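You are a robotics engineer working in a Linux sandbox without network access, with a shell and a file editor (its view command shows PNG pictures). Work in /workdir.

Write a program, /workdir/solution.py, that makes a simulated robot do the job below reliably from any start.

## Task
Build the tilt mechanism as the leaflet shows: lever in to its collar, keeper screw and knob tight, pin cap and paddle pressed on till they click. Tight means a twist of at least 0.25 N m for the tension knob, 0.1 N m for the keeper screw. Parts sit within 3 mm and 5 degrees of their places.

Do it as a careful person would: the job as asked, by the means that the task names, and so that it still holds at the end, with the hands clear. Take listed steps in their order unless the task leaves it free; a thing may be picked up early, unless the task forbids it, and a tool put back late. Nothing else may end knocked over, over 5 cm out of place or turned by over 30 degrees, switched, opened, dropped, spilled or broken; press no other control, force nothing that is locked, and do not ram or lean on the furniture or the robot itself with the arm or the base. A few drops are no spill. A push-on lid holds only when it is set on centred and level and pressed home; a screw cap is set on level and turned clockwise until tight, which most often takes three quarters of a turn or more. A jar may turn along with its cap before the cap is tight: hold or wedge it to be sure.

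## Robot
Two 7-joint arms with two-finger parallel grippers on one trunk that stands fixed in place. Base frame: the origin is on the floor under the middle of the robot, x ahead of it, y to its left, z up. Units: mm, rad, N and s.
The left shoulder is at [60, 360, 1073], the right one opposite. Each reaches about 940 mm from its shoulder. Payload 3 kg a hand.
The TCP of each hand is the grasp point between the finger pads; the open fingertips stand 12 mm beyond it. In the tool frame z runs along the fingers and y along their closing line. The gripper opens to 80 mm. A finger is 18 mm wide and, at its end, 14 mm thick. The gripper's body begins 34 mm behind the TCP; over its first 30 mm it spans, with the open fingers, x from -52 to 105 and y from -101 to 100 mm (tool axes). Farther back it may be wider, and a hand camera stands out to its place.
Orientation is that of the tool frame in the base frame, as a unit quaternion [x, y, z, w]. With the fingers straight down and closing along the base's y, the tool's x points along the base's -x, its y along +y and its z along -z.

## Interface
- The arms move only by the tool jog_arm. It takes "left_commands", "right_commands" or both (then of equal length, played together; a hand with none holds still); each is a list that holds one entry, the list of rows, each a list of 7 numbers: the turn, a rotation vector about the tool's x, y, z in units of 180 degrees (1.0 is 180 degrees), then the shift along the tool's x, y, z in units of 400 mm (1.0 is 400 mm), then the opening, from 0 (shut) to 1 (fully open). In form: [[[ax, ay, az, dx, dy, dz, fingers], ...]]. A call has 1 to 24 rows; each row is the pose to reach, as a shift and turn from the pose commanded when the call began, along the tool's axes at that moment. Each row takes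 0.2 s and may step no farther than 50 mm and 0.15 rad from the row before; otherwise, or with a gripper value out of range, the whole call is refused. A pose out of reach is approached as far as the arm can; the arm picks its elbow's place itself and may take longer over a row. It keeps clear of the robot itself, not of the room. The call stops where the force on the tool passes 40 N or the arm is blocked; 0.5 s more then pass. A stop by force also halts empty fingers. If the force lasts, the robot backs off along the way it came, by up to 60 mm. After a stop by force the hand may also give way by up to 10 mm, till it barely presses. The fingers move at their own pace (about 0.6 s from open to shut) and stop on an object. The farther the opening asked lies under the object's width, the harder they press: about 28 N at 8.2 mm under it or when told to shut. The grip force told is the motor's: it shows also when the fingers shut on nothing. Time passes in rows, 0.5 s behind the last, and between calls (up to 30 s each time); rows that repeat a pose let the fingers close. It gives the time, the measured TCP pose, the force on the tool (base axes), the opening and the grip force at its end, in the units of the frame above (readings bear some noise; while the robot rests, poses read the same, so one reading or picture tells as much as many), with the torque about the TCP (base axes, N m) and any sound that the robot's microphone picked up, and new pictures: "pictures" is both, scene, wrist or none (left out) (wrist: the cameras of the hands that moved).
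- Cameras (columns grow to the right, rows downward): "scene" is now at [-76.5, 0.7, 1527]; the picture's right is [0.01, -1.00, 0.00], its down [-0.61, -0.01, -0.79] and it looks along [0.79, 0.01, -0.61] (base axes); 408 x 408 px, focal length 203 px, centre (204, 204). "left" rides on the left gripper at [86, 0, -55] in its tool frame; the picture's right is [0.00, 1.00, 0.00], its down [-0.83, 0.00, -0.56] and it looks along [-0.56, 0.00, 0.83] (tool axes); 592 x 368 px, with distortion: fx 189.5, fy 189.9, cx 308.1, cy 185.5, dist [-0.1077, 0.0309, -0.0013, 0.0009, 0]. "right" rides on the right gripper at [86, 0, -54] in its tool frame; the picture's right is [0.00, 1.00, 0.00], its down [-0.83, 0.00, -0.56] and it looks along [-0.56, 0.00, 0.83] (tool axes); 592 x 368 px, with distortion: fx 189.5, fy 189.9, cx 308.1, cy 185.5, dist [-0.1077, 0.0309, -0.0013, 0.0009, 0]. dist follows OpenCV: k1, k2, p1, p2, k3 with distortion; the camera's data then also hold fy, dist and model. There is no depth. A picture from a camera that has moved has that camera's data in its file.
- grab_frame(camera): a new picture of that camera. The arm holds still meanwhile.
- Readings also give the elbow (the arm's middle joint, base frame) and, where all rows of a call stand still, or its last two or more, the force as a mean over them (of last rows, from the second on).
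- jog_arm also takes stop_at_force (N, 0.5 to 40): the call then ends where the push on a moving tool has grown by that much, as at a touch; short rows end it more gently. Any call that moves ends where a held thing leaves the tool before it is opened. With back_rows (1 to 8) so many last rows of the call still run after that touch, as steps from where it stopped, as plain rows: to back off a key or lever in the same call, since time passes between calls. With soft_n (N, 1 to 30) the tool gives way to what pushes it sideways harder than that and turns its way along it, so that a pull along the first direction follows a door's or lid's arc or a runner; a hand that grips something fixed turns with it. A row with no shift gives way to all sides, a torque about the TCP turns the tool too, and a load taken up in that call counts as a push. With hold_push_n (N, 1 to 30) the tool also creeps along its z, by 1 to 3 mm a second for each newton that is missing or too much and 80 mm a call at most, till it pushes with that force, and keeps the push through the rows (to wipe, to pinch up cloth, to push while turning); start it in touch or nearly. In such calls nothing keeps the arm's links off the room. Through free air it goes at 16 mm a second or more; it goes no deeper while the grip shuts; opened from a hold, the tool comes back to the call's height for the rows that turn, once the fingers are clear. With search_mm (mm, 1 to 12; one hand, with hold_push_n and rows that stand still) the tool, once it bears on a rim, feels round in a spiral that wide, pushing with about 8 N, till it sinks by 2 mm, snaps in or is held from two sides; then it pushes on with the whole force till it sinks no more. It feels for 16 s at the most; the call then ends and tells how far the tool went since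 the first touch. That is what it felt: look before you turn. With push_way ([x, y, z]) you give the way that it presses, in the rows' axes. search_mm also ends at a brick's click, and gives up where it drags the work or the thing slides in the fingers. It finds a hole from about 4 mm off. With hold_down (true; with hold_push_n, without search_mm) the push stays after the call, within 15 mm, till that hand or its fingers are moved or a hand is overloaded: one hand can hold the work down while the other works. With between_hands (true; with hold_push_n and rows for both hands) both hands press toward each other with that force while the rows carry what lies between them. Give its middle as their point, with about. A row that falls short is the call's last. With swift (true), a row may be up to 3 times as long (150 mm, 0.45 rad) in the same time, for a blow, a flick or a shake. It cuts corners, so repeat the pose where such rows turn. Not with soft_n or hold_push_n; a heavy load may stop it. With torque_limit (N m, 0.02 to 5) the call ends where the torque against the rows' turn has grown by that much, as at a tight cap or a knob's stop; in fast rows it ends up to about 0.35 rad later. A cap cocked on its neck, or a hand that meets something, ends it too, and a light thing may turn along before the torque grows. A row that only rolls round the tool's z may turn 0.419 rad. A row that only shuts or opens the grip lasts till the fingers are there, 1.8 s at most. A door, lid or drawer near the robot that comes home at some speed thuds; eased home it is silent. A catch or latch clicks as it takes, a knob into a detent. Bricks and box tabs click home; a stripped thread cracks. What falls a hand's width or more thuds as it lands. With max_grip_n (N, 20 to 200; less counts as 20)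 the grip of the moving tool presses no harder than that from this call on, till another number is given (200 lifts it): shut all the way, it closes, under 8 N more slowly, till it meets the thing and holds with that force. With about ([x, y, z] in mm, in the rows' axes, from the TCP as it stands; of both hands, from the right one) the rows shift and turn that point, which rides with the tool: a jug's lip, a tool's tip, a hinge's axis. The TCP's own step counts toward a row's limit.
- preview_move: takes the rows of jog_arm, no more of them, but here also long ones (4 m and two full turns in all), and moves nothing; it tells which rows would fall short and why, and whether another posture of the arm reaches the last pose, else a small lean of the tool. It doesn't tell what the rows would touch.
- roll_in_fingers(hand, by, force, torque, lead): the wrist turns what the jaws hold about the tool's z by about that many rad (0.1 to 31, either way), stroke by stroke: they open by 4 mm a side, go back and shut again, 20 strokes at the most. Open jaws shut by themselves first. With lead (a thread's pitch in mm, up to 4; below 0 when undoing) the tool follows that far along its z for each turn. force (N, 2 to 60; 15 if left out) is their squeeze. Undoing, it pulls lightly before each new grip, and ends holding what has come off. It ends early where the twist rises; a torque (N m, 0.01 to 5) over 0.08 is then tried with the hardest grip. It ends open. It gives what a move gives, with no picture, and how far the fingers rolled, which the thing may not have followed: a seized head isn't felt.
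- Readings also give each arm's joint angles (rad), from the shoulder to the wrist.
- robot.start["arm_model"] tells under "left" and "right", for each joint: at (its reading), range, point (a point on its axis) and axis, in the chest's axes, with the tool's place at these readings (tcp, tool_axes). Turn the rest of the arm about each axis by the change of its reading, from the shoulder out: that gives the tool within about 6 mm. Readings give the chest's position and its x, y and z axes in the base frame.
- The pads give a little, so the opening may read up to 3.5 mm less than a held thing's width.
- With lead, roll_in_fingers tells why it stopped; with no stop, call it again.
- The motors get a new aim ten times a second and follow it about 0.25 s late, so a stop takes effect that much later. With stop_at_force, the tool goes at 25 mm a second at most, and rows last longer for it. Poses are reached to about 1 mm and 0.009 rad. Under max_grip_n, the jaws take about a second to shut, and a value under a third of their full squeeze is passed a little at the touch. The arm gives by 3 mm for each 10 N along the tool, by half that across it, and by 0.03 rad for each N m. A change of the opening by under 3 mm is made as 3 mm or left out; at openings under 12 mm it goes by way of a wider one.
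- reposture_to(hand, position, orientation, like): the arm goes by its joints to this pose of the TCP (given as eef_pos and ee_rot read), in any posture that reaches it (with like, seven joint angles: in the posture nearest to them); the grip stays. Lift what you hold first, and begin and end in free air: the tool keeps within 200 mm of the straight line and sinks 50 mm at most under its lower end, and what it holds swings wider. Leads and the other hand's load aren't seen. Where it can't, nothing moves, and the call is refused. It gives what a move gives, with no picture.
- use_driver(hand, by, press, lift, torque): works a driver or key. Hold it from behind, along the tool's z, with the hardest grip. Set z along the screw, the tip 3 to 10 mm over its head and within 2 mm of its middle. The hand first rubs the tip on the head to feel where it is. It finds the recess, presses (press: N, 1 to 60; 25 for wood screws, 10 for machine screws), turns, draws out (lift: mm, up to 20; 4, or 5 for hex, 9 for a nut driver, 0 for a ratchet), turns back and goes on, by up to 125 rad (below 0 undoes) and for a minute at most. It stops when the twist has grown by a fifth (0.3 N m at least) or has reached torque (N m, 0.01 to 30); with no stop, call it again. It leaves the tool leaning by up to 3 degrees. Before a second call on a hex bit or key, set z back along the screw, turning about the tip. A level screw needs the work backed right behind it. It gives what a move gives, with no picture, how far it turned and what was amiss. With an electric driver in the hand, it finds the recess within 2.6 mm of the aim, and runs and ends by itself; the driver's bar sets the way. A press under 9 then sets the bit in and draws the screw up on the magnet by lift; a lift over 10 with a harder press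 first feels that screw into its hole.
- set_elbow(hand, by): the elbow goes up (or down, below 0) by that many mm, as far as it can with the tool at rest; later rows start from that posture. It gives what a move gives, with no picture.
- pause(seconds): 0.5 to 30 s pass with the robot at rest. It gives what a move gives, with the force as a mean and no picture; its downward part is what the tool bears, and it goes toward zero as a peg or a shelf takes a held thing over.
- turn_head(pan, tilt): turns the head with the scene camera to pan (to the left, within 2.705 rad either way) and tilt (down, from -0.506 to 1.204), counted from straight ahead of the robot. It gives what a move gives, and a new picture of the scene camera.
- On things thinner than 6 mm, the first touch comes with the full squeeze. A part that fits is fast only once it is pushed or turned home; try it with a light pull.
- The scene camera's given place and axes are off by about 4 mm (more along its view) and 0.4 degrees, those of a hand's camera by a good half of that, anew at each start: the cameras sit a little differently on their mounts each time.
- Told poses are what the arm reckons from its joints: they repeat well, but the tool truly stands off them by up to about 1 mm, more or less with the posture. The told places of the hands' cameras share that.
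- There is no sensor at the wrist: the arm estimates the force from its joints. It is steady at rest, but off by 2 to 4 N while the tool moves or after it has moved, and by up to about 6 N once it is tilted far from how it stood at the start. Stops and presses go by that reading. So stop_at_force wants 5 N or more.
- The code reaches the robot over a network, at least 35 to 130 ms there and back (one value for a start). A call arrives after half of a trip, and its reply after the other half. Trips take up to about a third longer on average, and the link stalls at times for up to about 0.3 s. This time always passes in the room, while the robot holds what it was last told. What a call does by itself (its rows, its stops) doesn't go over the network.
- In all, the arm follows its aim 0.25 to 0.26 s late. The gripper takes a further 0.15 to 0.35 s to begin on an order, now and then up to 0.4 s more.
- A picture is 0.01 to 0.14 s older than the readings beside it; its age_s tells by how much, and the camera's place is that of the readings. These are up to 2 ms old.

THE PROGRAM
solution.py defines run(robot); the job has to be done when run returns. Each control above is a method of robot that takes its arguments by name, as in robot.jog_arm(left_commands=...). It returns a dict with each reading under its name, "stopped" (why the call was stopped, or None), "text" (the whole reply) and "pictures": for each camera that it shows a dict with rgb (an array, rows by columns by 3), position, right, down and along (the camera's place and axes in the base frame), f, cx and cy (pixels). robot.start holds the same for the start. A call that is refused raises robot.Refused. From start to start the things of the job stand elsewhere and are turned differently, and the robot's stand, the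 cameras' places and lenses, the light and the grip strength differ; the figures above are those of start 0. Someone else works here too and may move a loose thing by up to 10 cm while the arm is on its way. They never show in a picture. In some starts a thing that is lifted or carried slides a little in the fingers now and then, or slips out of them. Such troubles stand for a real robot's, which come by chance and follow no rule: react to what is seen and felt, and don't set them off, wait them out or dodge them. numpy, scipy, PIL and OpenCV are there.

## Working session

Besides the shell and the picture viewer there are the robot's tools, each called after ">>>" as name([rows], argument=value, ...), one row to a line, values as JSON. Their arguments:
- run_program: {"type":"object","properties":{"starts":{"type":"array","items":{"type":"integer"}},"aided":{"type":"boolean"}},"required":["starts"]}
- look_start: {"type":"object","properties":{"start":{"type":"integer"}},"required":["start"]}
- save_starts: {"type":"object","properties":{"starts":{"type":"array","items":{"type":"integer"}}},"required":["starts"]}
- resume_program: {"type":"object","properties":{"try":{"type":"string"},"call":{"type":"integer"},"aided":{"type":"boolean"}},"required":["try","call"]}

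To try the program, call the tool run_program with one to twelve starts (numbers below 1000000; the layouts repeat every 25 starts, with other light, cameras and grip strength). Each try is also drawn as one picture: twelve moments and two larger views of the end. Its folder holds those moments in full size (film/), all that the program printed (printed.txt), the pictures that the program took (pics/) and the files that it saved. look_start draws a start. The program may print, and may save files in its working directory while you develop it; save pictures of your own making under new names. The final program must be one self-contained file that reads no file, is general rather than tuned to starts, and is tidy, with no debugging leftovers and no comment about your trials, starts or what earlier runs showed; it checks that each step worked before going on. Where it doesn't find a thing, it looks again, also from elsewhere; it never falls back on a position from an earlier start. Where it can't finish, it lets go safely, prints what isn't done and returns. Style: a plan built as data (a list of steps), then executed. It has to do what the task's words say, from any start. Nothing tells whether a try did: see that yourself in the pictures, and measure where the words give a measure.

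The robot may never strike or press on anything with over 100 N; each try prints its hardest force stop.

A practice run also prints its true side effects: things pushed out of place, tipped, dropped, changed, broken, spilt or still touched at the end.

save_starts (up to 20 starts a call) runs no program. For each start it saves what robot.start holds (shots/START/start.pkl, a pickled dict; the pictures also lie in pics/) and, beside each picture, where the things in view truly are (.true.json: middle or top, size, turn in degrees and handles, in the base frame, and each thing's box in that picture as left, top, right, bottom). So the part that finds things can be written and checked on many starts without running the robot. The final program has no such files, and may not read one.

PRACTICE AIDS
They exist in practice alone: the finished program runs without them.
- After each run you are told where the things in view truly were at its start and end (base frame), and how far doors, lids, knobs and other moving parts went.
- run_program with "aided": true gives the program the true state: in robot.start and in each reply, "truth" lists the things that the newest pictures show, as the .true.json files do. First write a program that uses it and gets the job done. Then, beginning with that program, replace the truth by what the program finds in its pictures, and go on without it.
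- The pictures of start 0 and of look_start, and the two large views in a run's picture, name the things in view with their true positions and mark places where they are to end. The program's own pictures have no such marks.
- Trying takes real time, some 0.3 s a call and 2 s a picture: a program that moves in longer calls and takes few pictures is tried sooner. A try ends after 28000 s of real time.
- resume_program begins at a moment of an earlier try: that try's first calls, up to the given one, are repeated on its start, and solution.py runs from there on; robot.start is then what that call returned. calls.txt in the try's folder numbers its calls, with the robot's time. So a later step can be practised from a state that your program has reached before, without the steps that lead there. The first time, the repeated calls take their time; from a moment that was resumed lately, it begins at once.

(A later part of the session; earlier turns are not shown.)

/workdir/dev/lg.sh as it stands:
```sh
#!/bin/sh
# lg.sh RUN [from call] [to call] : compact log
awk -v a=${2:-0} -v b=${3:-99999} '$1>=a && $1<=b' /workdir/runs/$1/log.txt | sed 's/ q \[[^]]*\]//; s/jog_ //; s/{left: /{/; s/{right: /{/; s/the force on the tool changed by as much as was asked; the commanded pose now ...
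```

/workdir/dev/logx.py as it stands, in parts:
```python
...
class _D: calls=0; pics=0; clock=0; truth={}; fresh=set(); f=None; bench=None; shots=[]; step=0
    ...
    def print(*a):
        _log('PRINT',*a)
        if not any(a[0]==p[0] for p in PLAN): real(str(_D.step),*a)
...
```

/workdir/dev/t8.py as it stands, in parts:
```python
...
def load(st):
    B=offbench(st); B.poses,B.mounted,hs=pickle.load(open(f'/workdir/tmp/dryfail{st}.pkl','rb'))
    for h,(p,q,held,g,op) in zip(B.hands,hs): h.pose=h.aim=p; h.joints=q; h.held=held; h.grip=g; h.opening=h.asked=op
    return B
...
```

```bash
cd /workdir && head -5 runs/027_start6/calls.txt; ls runs/027_start6; grep -h -o 'stopped[^|]*' runs/0[12]*/log.txt | sed 's/row [0-9]*/row N/' | cut -c1-220 | sort | uniq -c | sort -rn | head; sh dev/lg.sh 027_start11 20 | grep -v 'LOOK\|travel>fingers' | head -150
```

```text
1 0.1 s grab_frame
2 2.6 s jog_arm
3 2.8 s grab_frame
4 4.7 s jog_arm
5 4.8 s grab_frame
calls.txt
film
film.png
log.txt
pics
printed.txt
shots
solution.py
start.pkl
state-1.pkl
state00.pkl
state01.pkl
state02.pkl
state03.pkl
state18.pkl
      2 stopped in row N (right hand): the force on the tool changed by as much as was asked; the commanded pose now lies on the row's line, as far along as the tool got
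      2 stopped in row N (left hand): the force on the tool changed by as much as was asked; the commanded pose now lies on the row's line, as far along as the tool got  mount>insert>insert>feel
      2 stopped in row N (left hand): the force on the tool changed by as much as was asked; the commanded pose now lies on the row's line, as far along as the tool got  bring_plate>set_down>feel
      2 stopped in row N (left hand): the force on the tool changed by as much as was asked; the commanded pose now lies on the row's line, as far along as the tool got  bring_plate>draw_plate>feel
      2 stopped in row N (left hand): the force on the tool changed by as much as was asked; the commanded pose now lies on the row's line, as far along as the tool got  bring_plate>clear_ground>set_aside>set_down>feel
      2 stopped in row N (left hand): the force on the tool changed by as much as was asked; the commanded pose now lies on the row's line, as far along as the tool got
      1 stopped: the twist has grown
      1 stopped in row N (right hand): the force on the tool changed by as much as was asked (hand on the other arm); the commanded pose now lies on the row's line, as far along as the tool got
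      1 stopped in row N (left hand): the force on the tool changed by as much as was asked; the commanded pose now lies on the row's line, as far along as the tool got bring_plate>set_down>approach>travel>follow
      1 stopped in row N (left hand): the force on the tool changed by as much as was asked; the commanded pose now lies on the row's line, as far along as the tool got  recover>set_down>feel
 20 19.2 r {6} p [469.9,-420.2,1040.6] z [0,0,-1.0] F [1.8,-1.0,-0.6] op 79.9 survey
 20 19.2 MOUNT right [1.24,0.81,-1.82,-0.03,0.04,-0.04] 
 20 19.2 SEARCH plate 0.51 err[1.0,-2.1,-1.4] dyaw -0.3 tilt 0 | 0.16 err[-4.4,-65.5,-0.8] dyaw -0.5 tilt 0 | 0.14 err[4.6,63.1,0.0] dyaw 0.1 tilt 0 cpu 0.9
 20 19.2 SEARCH gas lift 0.51 err[0,-0.8,-0.2] tilt 90 cpu 0.4
 20 19.2 SEARCH housing 0.45 err[0.3,-0.8,0.8] dyaw 0.1 tilt 0 | 0.21 err[-33.0,6.0,0.6] dyaw -0.3 tilt 0 | 0.18 err[-52.6,10.4,1.2] dyaw -179.6 tilt 0 cpu 1.1
 20 19.2 SEARCH screwdriver 0.44 err[-2.4,-2.1,-1.1] tilt 0 | 0.11 err[71.3,695.7,-1.1] tilt 0 | 0.11 err[-59.3,-63.5,-1.0] tilt 0 cpu 1.3
 20 19.2 SEARCH paddle 0.52 err[-0.5,-1.1,-0.4] tilt 90 | 0.28 err[-2.0,-32.5,-0.4] tilt 90 | 0.24 err[15.0,-21.7,-0.4] tilt 90 cpu 0.5
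 20 19.2 SEARCH lever 0.51 err[-0.6,-1.0,0.0] tilt 90 cpu 0.3
 20 19.2 SEARCH pin 0.40 err[-0.3,-0.2,0.9] tilt 90 cpu 0.3
 20 19.2 SEARCH washer 0.46 err[-0.6,0.4,0.9] tilt 0 cpu 0.3
 20 19.2 SEARCH stop 0.76 err[0.5,-1.2,-0.2] tilt 0 cpu 0.5
 20 19.2 SEARCH cap 0.59 err[-1.1,-2.2,0.7] tilt 0 cpu 0.6
 20 19.2 SEARCH keeper 0.58 err[-1.6,-1.7,0.5] dyaw -1.1 tilt 0 | 0.31 err[53.1,669.9,0.1] dyaw -17.1 tilt 0 | 0.14 err[101.5,814.7,0.1] dyaw -2.7 tilt 0 cpu 0.8
 20 19.2 SEARCH sleeve 0.55 err[-0.5,0.7,2.1] tilt 0 | 0.19 err[146.0,-13.9,1.3] tilt 0 | 0.15 err[108.1,-179.3,0.5] tilt 0 cpu 0.7
 20 19.2 SEARCH spring 0.52 err[0.6,0.2,-0.0] tilt 0 | 0.17 err[35.8,148.3,-0.2] tilt 0 cpu 0.7
 20 19.2 SEARCH knob 0.40 err[-0.1,0.6,0.1] tilt 0 cpu 0.7
 20 19.2 SEARCH screw 0.58 err[-0.7,-1.6,-0.7] tilt 75 | 0.23 err[-162.3,575.0,-5.2] tilt 75 | 0.21 err[-162.0,669.9,-5.2] tilt 75 cpu 1.5
 20 19.2 PRINT bring the plate within reach of both hands
 20 19.2 ==== STEP 1 bring_plate cpu 12
21 34.5 l {17} p [712.0,30.6,849.8] z [0,0,-1.0] F [1.3,0.5,1.9] op 79.9 view>travel>follow
22 36.5 l {2,saf: 12} p [712.5,31.5,813.6] z [0,0,-1.0] F [-0.4,1.7,1.1] op 79.9 view>travel>follow
24 39.6 l {11} p [705.8,21.6,813.3] z [0,0,-1.0] F [0.1,1.6,0.2] op 79.9 view>travel>follow
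 25 39.6 EXAM stop sup 0.00 n 140 err[8.5,-84.2,0.0] tilt 0
 25 39.6 SEARCH stop 0.00 err[-24.7,-117.4,0.0] tilt 0 cpu 0.1
 25 39.6 CONFIRM stop False z 
26 42.3 l {8} p [678.1,40.9,866.0] z [0,0,-1.0] F [0.5,1.0,0.2] op 79.9 view>travel>follow
28 45.5 l {11} p [709.0,56.9,865.9] z [0,0,-1.0] F [0.6,0.7,-0.7] op 79.9 view>travel>follow
 29 45.5 SEARCH stop 0.76 err[0.1,1.2,-0.2] tilt 0 cpu 0.2
30 46.8 l {1} p [703.7,73.9,848.3] z [0,0,-1.0] F [1.5,1.2,0.3] op 79.9 view>travel>follow
31 49.4 l {2,saf: 12} p [693.7,105.8,813.9] z [0,0,-1.0] F [0.4,1.5,-0.6] op 79.9 view>travel>follow
33 52.5 l {11} p [703.7,113.5,813.1] z [0,0,-1.0] F [0.1,1.6,0.8] op 79.9 view>travel>follow
 34 52.5 EXAM stop sup 0.70 n 139 err[0.7,0.2,-0.3] tilt 0
 34 52.5 CONFIRM stop True err[0.7,0.2,0.0] tilt 0 z [0,0,1.0]
 34 52.5 PICK stop left grip 0 cost 0.3 to [649.4,519.8,740.0]
36 60.1 l {7} p [695.4,114.3,814.2] z [0,0,-1.0] F [-0.5,1.4,0.3] op 33.7 pick>travel>follow
 37 60.1 FIT pick stop shots [37] sup 0.69 n 73 moved [-0.1,-0.1,-0.0] turned [0,0,0.0] err[0.6,0.1,-0.0] tilt 0
38 62.8 l {10,saf: 6} p [694.6,114.5,771.8] z [0,0,-1.0] F [-0.2,0.6,1.4] op 33.7 pick>pick>feel
39 64.2 l {4,saf: 6} p [695.0,114.9,763.9] z [0,0,-1.0] F [1.2,2.1,-0.4] op 33.7 pick>pick>feel
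40 65.8 l {3} p [695.1,114.9,764.0] z [0,0,-1.0] F [1.2,2.1,-0.3] op 20.4 pick>pick>fingers
41 67.4 l {5} p [695.4,114.7,789.2] z [0,0,-1.0] F [0.7,1.8,-0.8] op 20.4 fetch>pick>pick
42 69.2 l {1,saf: 12} p [695.5,115.1,807.4] z [0,0,-1.0] F [0.3,1.1,-0.7] op 20.4 approach>travel>follow
43 73.3 l {17} p [649.3,520,862.8] z [0,0,-1.0] F [0.3,1.4,-0.1] op 20.4 approach>travel>follow
44 77.5 l {5,saf: 12} p [649.3,519.9,775.2] z [0,0,-1.0] F [-0.1,2.1,-0.1] op 20.4 approach>travel>follow
 45 77.5 FIT check_load stop shots [45] sup 0.37 n 39 moved [0.6,-0.1,0.3] turned [0,0,-0.0] err[1.9,-0.2,0.5] tilt 0
46 80.7 l {13,saf: 5} p [648.9,519.6,754.8] z [0,0,-1.0] F [0.4,1.6,0.4] op 20.4 STOP:row 13: TOUCH set_aside>set_down>feel
47 82.3 l {3} p [649.0,519.6,754.8] z [0,0,-1.0] F [0.4,1.6,0.5] op 29.6 set_down>let_go>fingers
48 84.7 l {9,saf: 12} p [648.5,519.4,799.8] z [0,0,-1.0] F [1.3,0.7,-0.5] op 29.6 set_down>let_go>feel
49 88.2 l {14} p [639.3,202.7,893.5] z [0,0.01,-1.0] F [0.4,1.7,-0.5] op 29.6 view>travel>follow
52 93.1 l {11} p [638.6,173.1,892.8] z [0,0,-1.0] F [1.3,0.9,0.3] op 79.9 view>travel>follow
 53 93.1 EXAM housing sup 0.33 n 721 err[0.5,-0.1,0.3] dyaw 0.2 tilt 0
 53 93.1 SEARCH housing 0.18 err[0.1,-2.6,0.6] dyaw 2.6 tilt 0 | 0.10 err[-51.3,-26.3,0.6] dyaw -84.1 tilt 0 | 0.09 err[32.7,-7.3,0.5] dyaw 0.1 tilt 0 cpu 0.3
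 53 93.1 CONFIRM housing True err[0.5,-0.1,0.6] dyaw 0.2 tilt 0 z [0,0,1.0]
 53 93.1 PICK housing left grip 0 cost -1.0 to [689.5,279.7,749.0]
55 101.2 l {5} p [623.6,193.1,865.2] z [0.01,0,-1.0] F [-0.4,0.2,1.9] op 51.0 pick>travel>follow
 56 101.2 FIT pick housing shots [56] sup 0.42 n 345 moved [0.3,-0.7,0.0] turned [0,0,0.0] err[0.8,-0.8,0.6] dyaw 0.2 tilt 0
57 104.0 l {10,saf: 6} p [623.5,192.6,823.0] z [0.01,0,-1.0] F [-0.5,1.4,-0.9] op 51.0 pick>pick>feel
58 105.4 l {4,saf: 6} p [623.6,192.5,815.3] z [0.01,0,-1.0] F [0.9,1.3,0.9] op 51.0 pick>pick>feel
59 107.0 l {3} p [623.2,192.8,815.2] z [0,0,-1.0] F [0.5,1.1,1.2] op 39.1 pick>pick>fingers
60 108.5 l {5} p [623.2,192.6,839.8] z [0,0,-1.0] F [0,1.7,-3.7] op 39.1 fetch>pick>pick
61 111.5 l {11} p [690.7,315.3,857.6] z [0.01,0,-1.0] F [0.7,1.9,-3.3] op 39.1 approach>travel>follow
62 112.9 l {2,saf: 12} p [690.3,315.5,834.9] z [0,0,-1.0] F [-0.1,0.5,-4.5] op 39.1 approach>travel>follow
 63 112.9 FIT check_load housing shots [63] sup 0.43 n 313 moved [0.5,0.3,0.8] turned [0.1,0.1,-0.0] err[0.4,0.4,1.2] dyaw 0.2 tilt 0
64 116.2 l {13,saf: 5} p [690.7,315.6,815.2] z [0,0,-1.0] F [0.8,2.1,-3.7] op 39.1 STOP:row 13: TOUCH set_aside>set_down>feel
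65 117.6 l {3} p [690.7,315.6,815.2] z [0,0,-1.0] F [1.0,1.8,-0.3] op 46.9 set_down>let_go>fingers
66 120.1 l {9,saf: 12} p [690.1,315.3,859.8] z [0,0,-1.0] F [1.0,1.7,0.3] op 46.9 set_down>let_go>feel
67 122.9 l {10} p [799.4,65.2,920.5] z [0.14,-0.12,-0.98] F [0,2.3,-0.5] op 46.9 view>travel>follow
70 127.1 l {9} p [785.7,-7.8,920.4] z [0.18,0.06,-0.98] F [-0.6,2.0,-0.6] op 79.9 view>travel>follow
 71 127.1 EXAM plate sup 0.43 n 1699 err[-0.1,0.2,-0.7] dyaw -0.2 tilt 0
 71 127.1 CONFIRM plate True err[-0.1,0.2,0.0] dyaw -0.2 tilt 0 z [0,0,1.0]
73 131.2 l {5} p [845.9,25.3,850.5] z [0.38,-0.03,-0.93] F [-0.2,0.8,-2.3] op 0.0 draw_plate>travel>follow
74 132.0 l {1,saf: 12} p [845.4,24.9,845.2] z [0.38,-0.03,-0.93] F [0.5,1.1,-1.3] op 0.0 draw_plate>travel>follow
 75 134.6 l {10,saf: 6} p [844.9,25.0,804.3] z [0.38,-0.03,-0.93] F [0.4,0.2,-1.9] op 0.0 bring_plate>draw_plate>feel
 76 137.3 l {24,saf: 25} p [808.4,30.4,814.3] z [0.39,-0.03,-0.92] F [1.0,1.7,-1.7] op 0.0 STOP:row 11: TOUCH bring_plate>draw_plate>feel
 77 140.2 l {11,saf: 15} p [808.2,29.8,854.3] z [0.39,-0.03,-0.92] F [0.2,1.8,-1.7] op 0.0 bring_plate>draw_plate>feel
78 143.5 l {13} p [732.6,74.8,932.7] z [0,0.01,-1.0] F [1.1,1.0,-1.0] op 0.0 view>travel>follow
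81 148.6 l {11} p [691.9,27.7,932.2] z [0,0,-1.0] F [0.9,1.9,0.6] op 79.9 view>travel>follow
 82 148.6 EXAM plate sup 0.04 n 1786 err[-82.2,5.3,-0.3] dyaw 0.5 tilt 0
 82 148.6 SEARCH plate 0.44 err[1.4,0.2,-0.5] dyaw 0.4 tilt 0 | 0.09 err[-4.0,-68.3,0.0] dyaw -0.0 tilt 0 | 0.07 err[-3.7,64.5,-0.1] dyaw 175.8 tilt 0 cpu 0.4
 82 148.6 CONFIRM plate True err[1.4,0.2,0.0] dyaw 0.4 tilt 0 z [0,0,1.0]
 82 148.6 TROUBLE there is no way to take the plate bring_plate>fetch
 82 148.6 PRINT trouble: there is no way to take the plate
83 152.4 l {4} p [756.2,48.0,921.7] z [0.18,-0.06,-0.98] F [0.6,1.5,-1.0] op 79.9 view>travel>follow
85 155.1 l {9} p [813.3,95.2,920.1] z [0.03,-0.19,-0.98] F [0.1,0.9,-0.5] op 79.9 view>travel>follow
 86 155.1 EXAM plate sup 0.42 n 1707 err[1.3,0.6,-0.4] dyaw 0.4 tilt 0
 86 155.1 CONFIRM plate True err[1.3,0.6,0.0] dyaw 0.4 tilt 0 z [0,0,1.0]
88 160.7 l {12} p [815.9,28.2,850.6] z [0.26,-0.02,-0.97] F [0.7,0.2,-1.4] op 0.0 draw_plate>travel>follow
89 161.5 l {1,saf: 12} p [815.7,27.3,845.4] z [0.26,-0.02,-0.97] F [0,-0.3,-0.8] op 0.0 draw_plate>travel>follow
 90 164.1 l {10,saf: 6} p [815.8,28.0,805.3] z [0.26,-0.02,-0.97] F [0.3,0.6,-0.8] op 0.0 bring_plate>draw_plate>feel
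 91 166.3 l {20,saf: 25} p [789.9,31.0,811.6] z [0.27,-0.02,-0.96] F [0.1,1.5,-1.0] op 0.0 STOP:row 8: TOUCH bring_plate>draw_plate>feel
 92 169.1 l {11,saf: 15} p [790.1,31.0,852.0] z [0.27,-0.02,-0.96] F [-0.1,0.2,0.5] op 0.0 bring_plate>draw_plate>feel
93 171.3 l {7} p [703.6,59.2,931.9] z [0,0,-1.0] F [1.2,0.8,0.3] op 0.0 view>travel>follow
96 176.0 l {10} p [703.8,-1.9,931.7] z [0,0,-1.0] F [-1.3,2.2,-1.5] op 79.9 view>travel>follow
 97 176.0 EXAM plate sup 0.07 n 1774 err[-65.8,3.6,-0.5] dyaw -0.4 tilt 0
 97 176.0 SEARCH plate 0.47 err[0.8,-0.3,-0.7] dyaw -0.4 tilt 0 | 0.14 err[-3.9,-65.9,0.0] dyaw -0.8 tilt 0 | 0.10 err[7.1,66.1,-0.0] dyaw -2.6 tilt 0 cpu 0.5
 97 176.0 CONFIRM plate True err[0.8,-0.3,0.0] dyaw -0.4 tilt 0 z [0,0,1.0]
 97 176.0 PICK plate left grip 6 cost 2.5 to [689.6,54.8,749.0]
99 182.9 l {20} p [807.2,28.6,853.5] z [-0.02,-0.4,-0.91] F [-0.9,0.4,0.5] op 79.9 pick>travel>follow
 100 182.9 FIT pick plate shots [100] sup 0.31 n 554 moved [0,1.0,0.1] turned [0,0,0.1] err[0.8,0.7,0.1] dyaw -0.3 tilt 0
101 185.6 l {9,saf: 6} p [807.5,30,812.5] z [-0.02,-0.4,-0.92] F [-0.8,0.5,1.2] op 79.9 pick>pick>feel
102 186.9 l {4,saf: 6} p [807.4,30,804.0] z [-0.02,-0.4,-0.92] F [-2.0,0.8,-0.1] op 79.9 pick>pick>feel
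103 189.2 l {3} p [807.6,29.9,803.9] z [-0.02,-0.4,-0.92] F [3.0,-2.7,0.0] op 66.0 pick>pick>fingers
104 191.6 l {5} p [808.2,30.3,829.4] z [-0.03,-0.4,-0.92] F [-1.3,0.3,-18.0] op 66.0 fetch>pick>pick
105 195.3 l {15} p [685.1,56.3,845.9] z [0.39,-0.08,-0.92] F [0.9,0.9,-20.7] op 66.0 approach>travel>follow
106 196.8 l {2,saf: 12} p [685.2,55.3,823.2] z [0.4,-0.07,-0.91] F [0.2,-0.2,-20.3] op 66.0 approach>travel>follow
 107 196.8 FIT check_load plate shots [107] sup 0.36 n 380 moved [-0.1,0.3,1.2] turned [0,0,0.0] err[0.2,0.7,0.6] dyaw -0.1 tilt 0
 108 200.3 l {13,saf: 10} p [685.3,55.5,804.0] z [0.4,-0.07,-0.91] F [-0.2,-0.5,-17.4] op 66.0 STOP:row 13: TOUCH bring_plate>set_down>feel
109 202.7 l {3} p [685.0,55.5,803.0] z [0.4,-0.07,-0.91] F [-1.1,0.5,-2.1] op 74.1 set_down>let_go>fingers
110 205.1 l {9,saf: 12} p [667.3,58.1,843.6] z [0.4,-0.07,-0.91] F [-0.4,0.8,-1.2] op 74.1 set_down>let_go>feel
111 206.7 l {1,saf: 12} p [662.4,60.8,861.7] z [0.33,-0.06,-0.94] F [0.4,2.6,-1.2] op 74.1 view>travel>follow
112 208.1 l {4} p [644.9,71.9,931.3] z [0,0,-1.0] F [0.8,0.6,0.5] op 74.1 view>travel>follow
 114 209.7 FIT fit_plate plate shots [114] sup 0.47 n 882 moved [0.7,-0.8,-0.6] turned [0,0,-0.2] err[0,0.2,-0.6] dyaw -0.1 tilt 0
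 114 209.7 PRINT calibrate the hand cameras on the plate
 114 209.7 ==== STEP 2 calibrate_cameras cpu 29
115 213.3 l {14} p [468.9,419.8,1038.3] z [0,0,-1.0] F [0.8,0.2,0.5] op 79.9 park>travel>follow
116 217.5 r {17} p [654.7,23.2,932.1] z [0,-0.01,-1.0] F [0.7,-1.5,0.1] op 79.9 view>travel>follow
118 220.6 r {11} p [655.2,84.6,931.7] z [-0.01,0,-1.0] F [-0.4,-2.6,-1.8] op 79.9 view>travel>follow
120 225.7 r {21} p [714.5,12.0,932.3] z [0,0,-1.0] F [-0.2,-1.0,-1.4] op 79.9 view>travel>follow
122 228.2 r {8} p [673.2,-41.5,904.1] z [0.07,0.37,-0.93] F [2.2,-0.2,0.7] op 79.9 view>travel>follow
 123 228.2 FIT fit_plate plate shots [117,119,121,123] sup 0.58 n 3399 moved [-0.6,-0.7,-0.7] turned [0,0,-0.6] err[-0.6,-0.5,-0.7] dyaw -0.7 tilt 0
 123 228.2 MOUNT right [-1.2,1.4,-1.84,0.16,0.55,-0.15] err[-0.6,-0.6,-1.0] dyaw -0.3 tilt 0
124 232.5 r {16} p [469.5,-420.2,1041.1] z [0,0,-1.0] F [2.1,-1.0,-0.7] op 79.9 park>travel>follow
125 236.2 l {14} p [653.6,84.1,930.9] z [0,0,-1.0] F [0.9,2.0,0.0] op 79.9 view>travel>follow
127 239.1 l {10} p [653.3,22.5,931.3] z [0,0,-1.0] F [1.5,2.5,0.7] op 79.9 view>travel>follow
129 244.4 l {21} p [714.9,94.7,931.5] z [0,0,-1.0] F [0.3,3.0,1.4] op 79.9 view>travel>follow
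131 246.9 l {8} p [674.1,149.8,902.4] z [0.07,-0.37,-0.93] F [-1.5,0.8,-0.9] op 79.9 view>travel>follow
 132 246.9 FIT fit_plate plate shots [126,128,130,132] sup 0.46 n 3363 moved [0.7,0.6,-0.7] turned [0,0,0.2] err[0.1,0.1,-0.7] dyaw -0.1 tilt 0
 132 246.9 MOUNT left [0.19,1.11,-5.11,-0.07,0.04,-0.15] err[-0.1,-0.1,-0.4] dyaw -0.0 tilt 0
 132 246.9 PRINT set the rubber stop on its peg
 132 246.9 ==== STEP 3 mount stop cpu 31
133 250.6 l {13} p [657.6,516.6,849.1] z [0,0,-1.0] F [0.8,1.6,-0.5] op 79.9 view>travel>follow
134 253.0 l {3,saf: 12} p [657.7,516.8,802.8] z [0,0,-1.0] F [1.3,1.5,-0.5] op 79.9 view>travel>follow
136 256.5 l {13} p [650.1,529.1,803.3] z [0,0,-1.0] F [1.8,1.3,0.5] op 79.9 view>travel>follow
 137 256.5 EXAM stop sup 0.63 n 139 err[1.0,-0.6,0.2] tilt 0
 137 256.5 CONFIRM stop True err[1.0,-0.6,0.0] tilt 0 z [0,0,1.0]
 137 256.5 PICK stop left grip 0 cost 1.0 to [670.9,57.5,770.1]
139 262.2 l {11} p [648.9,519.1,804.5] z [0.01,0,-1.0] F [0.8,1.2,1.4] op 33.7 pick>travel>follow
 140 262.2 FIT pick stop shots [140] sup 0.64 n 73 moved [0,0,-0.0] turned [0,0,-0.0] err[1.0,-0.6,-0.0] tilt 0
141 265.0 l {10,saf: 6} p [648.8,519.1,761.8] z [0,0,-1.0] F [0.4,1.6,0.1] op 33.7 pick>pick>feel
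142 266.4 l {4,saf: 6} p [648.0,519.1,753.7] z [0,0,-1.0] F [-0.2,2.2,1.1] op 33.7 pick>pick>feel
143 267.9 l {3} p [648.1,519.1,753.7] z [0,0,-1.0] F [-0.1,2.3,1.0] op 20.4 pick>pick>fingers
144 269.5 l {5} p [648.9,519.2,778.5] z [0,0,-1.0] F [0,1.7,-0.5] op 20.4 fetch>pick>pick
145 275.2 l {22} p [670.9,58.3,849.6] z [0,-0.01,-1.0] F [-0.5,1.1,-0.7] op 20.4 approach>travel>follow
146 276.4 l {1,saf: 12} p [670.9,58.6,832.7] z [0,-0.01,-1.0] F [-0.5,1.7,1.0] op 20.4 approach>travel>follow
 147 276.4 FIT check_load stop shots [147] sup 0.40 n 39 moved [0.3,-0.9,0.3] turned [0,0,0.0] err[0.4,-1.2,0.3] tilt 0
 147 276.4 FIT fit_plate plate shots [147] sup 0.48 n 624 moved [0.4,0.5,0.8] turned [0,0,0.0] err[0.4,0.4,0.9] dyaw -0.0 tilt 0
148 277.4 l {1,saf: 6} p [670.6,59.6,832.8] z [0,0,-1.0] F [-0.7,2.2,0.8] op 20.4 insert>insert>feel
149 278.4 l {2} p [670.8,59.8,832.9] z [0,0,-1.0] F [-0.1,0.9,0.9] op 20.4 insert>insert>settle
150 279.4 l {2} p [670.8,59.8,832.9] z [0,0,-1.0] F [-0.1,0.8,0.8] op 20.4 insert>insert>settle
151 280.4 l {2} p [670.8,59.7,833.8] z [0,0,-1.0] F [0.4,0.6,0.4] op 20.4 insert>insert>settle
152 285.8 l {24,saf: 6} p [670.8,58.8,786.7] z [0,0,-1.0] F [1.0,-0.6,2.4] op 20.7 insert>insert>feel
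```

View /workdir/runs/027_start11/film.png

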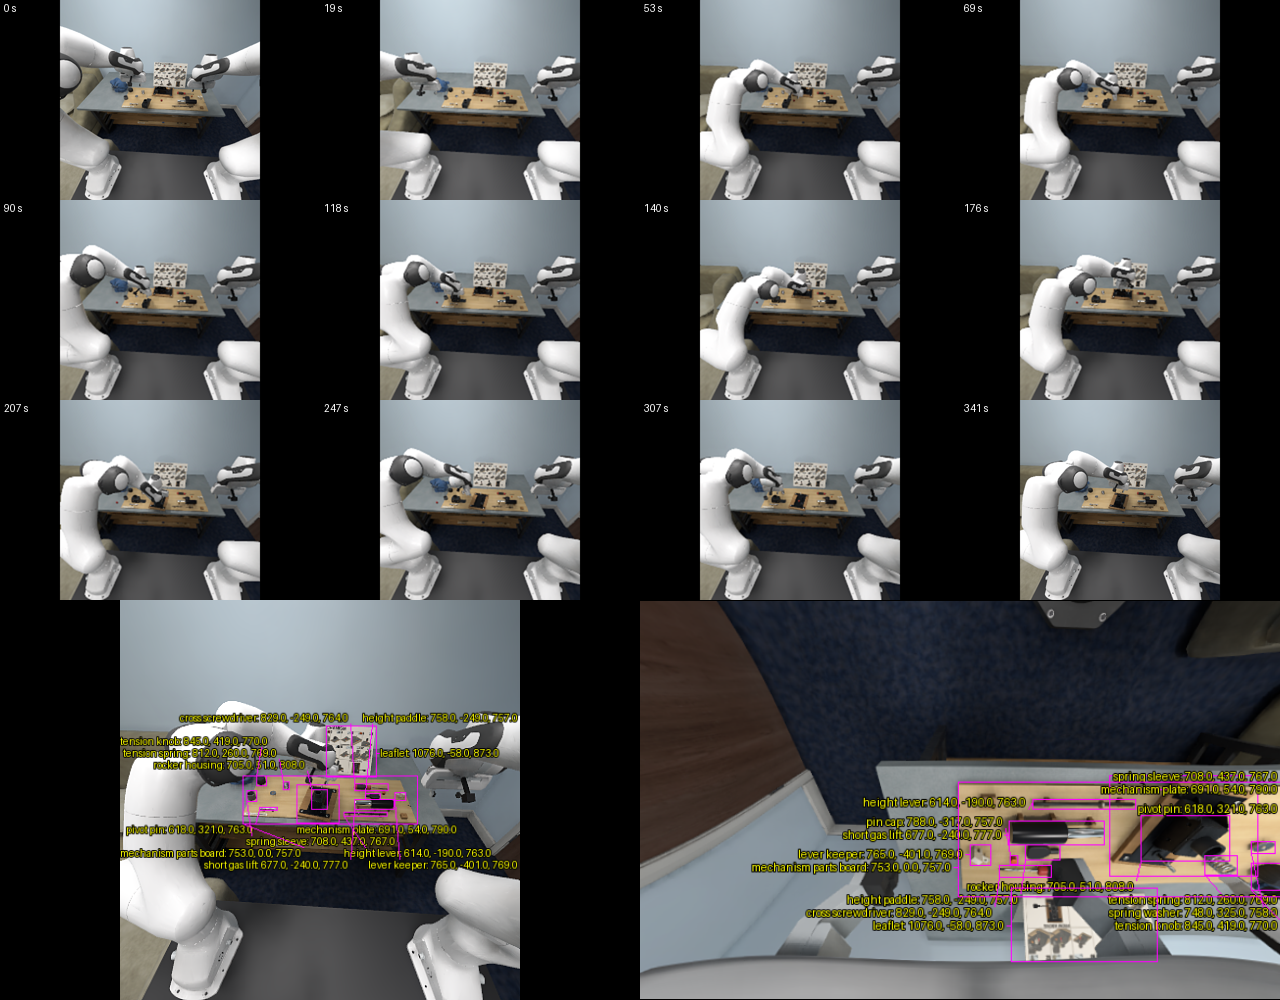

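```bash
cd /workdir && python3 - <<'E'
import pickle,glob
for f in sorted(glob.glob('runs/027_start11/shots/*.pkl')):
    d=pickle.load(open(f,'rb')); n=int(f[-8:-4])
    if 60<n<125:
        t=d['truth']; print(n,[(k[-5:],t[k]['centre'],t[k]['yaw']) for k in('plate','mechanism parts board') if k in d['fresh']])
E
grep -E '^ +(7[3-7]|8[89]|9[0-2]) ' runs/027_start11/log.txt | cut -c1-200
```

```text
63 [('plate', [855.0, 19.0, 790.0], 176.0), ('board', [760.0, 0.0, 757.0], -90.0)]
69 [('plate', [855.0, 19.0, 790.0], 176.0), ('board', [760.0, 0.0, 757.0], -90.0)]
71 [('plate', [855.0, 19.0, 790.0], 176.0), ('board', [760.0, 0.0, 757.0], -90.0)]
80 [('plate', [824.0, 22.0, 790.0], 176.0), ('board', [755.0, 0.0, 757.0], -90.0)]
82 [('plate', [824.0, 22.0, 790.0], 176.0), ('board', [755.0, 0.0, 757.0], -90.0)]
84 [('plate', [824.0, 22.0, 790.0], 176.0), ('board', [755.0, 0.0, 757.0], -90.0)]
86 [('plate', [824.0, 22.0, 790.0], 176.0), ('board', [755.0, 0.0, 757.0], -90.0)]
95 [('plate', [806.0, 24.0, 790.0], 177.0), ('board', [753.0, 1.0, 757.0], -90.0)]
97 [('plate', [806.0, 24.0, 790.0], 177.0), ('board', [753.0, 1.0, 757.0], -90.0)]
100 [('plate', [806.0, 24.0, 790.0], 177.0), ('board', [753.0, 1.0, 757.0], -90.0)]
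107 [('plate', [690.0, 54.0, 810.0], -100.0), ('board', [753.0, 0.0, 757.0], -90.0)]
114 [('plate', [691.0, 54.0, 790.0], -100.0), ('board', [753.0, 0.0, 757.0], -90.0)]
117 [('plate', [691.0, 54.0, 790.0], -100.0), ('board', [753.0, 0.0, 757.0], -90.0)]
119 [('plate', [691.0, 54.0, 790.0], -100.0), ('board', [753.0, 0.0, 757.0], -90.0)]
121 [('plate', [691.0, 54.0, 790.0], -100.0), ('board', [753.0, 0.0, 757.0], -90.0)]
123 [('plate', [691.0, 54.0, 790.0], -100.0), ('board', [753.0, 0.0, 757.0], -90.0)]
  73  131.2 l jog_ {left: 5} p [845.9, 25.3, 850.5] z [0.38, -0.03, -0.93] F [-0.2, 0.8, -2.3] op 0.0 q [0.3, 1.2, 0.1, 0.9, -0.4, 0.7, 0.5]   bring_plate>draw_plate>travel>follow
  74  132.0 l jog_ {left: 1, saf: 12} p [845.4, 24.9, 845.2] z [0.38, -0.03, -0.93] F [0.5, 1.1, -1.3] op 0.0 q [0.3, 1.2, 0.1, 0.9, -0.4, 0.7, 0.5]   bring_plate>draw_plate>travel>follow
  75  134.6 l jog_ {left: 10, saf: 6} p [844.9, 25.0, 804.3] z [0.38, -0.03, -0.93] F [0.4, 0.2, -1.9] op 0.0 q [0.4, 1.3, 0.1, 0.8, -0.4, 0.7, 0.5]   bring_plate>draw_plate>feel
  76  137.3 l jog_ {left: 24, saf: 25} p [808.4, 30.4, 814.3] z [0.39, -0.03, -0.92] F [1.0, 1.7, -1.7] op 0.0 q [0.3, 1.1, 0.1, 1.2, -0.5, 0.5, 0.7] STOP:stopped in row 11 (left hand): the force on t
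  77  140.2 l jog_ {left: 11, saf: 15} p [808.2, 29.8, 854.3] z [0.39, -0.03, -0.92] F [0.2, 1.8, -1.7] op 0.0 q [0.3, 1.0, 0.1, 1.3, -0.4, 0.6, 0.6]   bring_plate>draw_plate>feel
  88  160.7 l jog_ {left: 12} p [815.9, 28.2, 850.6] z [0.26, -0.02, -0.97] F [0.7, 0.2, -1.4] op 0.0 q [0.3, 1.1, 0.2, 1.0, -0.4, 0.8, 0.5]   bring_plate>draw_plate>travel>follow
  89  161.5 l jog_ {left: 1, saf: 12} p [815.7, 27.3, 845.4] z [0.26, -0.02, -0.97] F [0.0, -0.3, -0.8] op 0.0 q [0.3, 1.1, 0.2, 1.0, -0.4, 0.8, 0.5]   bring_plate>draw_plate>travel>follow
  90  164.1 l jog_ {left: 10, saf: 6} p [815.8, 28.0, 805.3] z [0.26, -0.02, -0.97] F [0.3, 0.6, -0.8] op 0.0 q [0.3, 1.2, 0.2, 1.0, -0.4, 0.8, 0.5]   bring_plate>draw_plate>feel
  91  166.3 l jog_ {left: 20, saf: 25} p [789.9, 31.0, 811.6] z [0.27, -0.02, -0.96] F [0.1, 1.5, -1.0] op 0.0 q [0.3, 1.0, 0.2, 1.2, -0.4, 0.7, 0.6] STOP:stopped in row 8 (left hand): the force on th
  92  169.1 l jog_ {left: 11, saf: 15} p [790.1, 31.0, 852.0] z [0.27, -0.02, -0.96] F [-0.1, 0.2, 0.5] op 0.0 q [0.3, 1.0, 0.2, 1.2, -0.4, 0.7, 0.6]   bring_plate>draw_plate>feel
```

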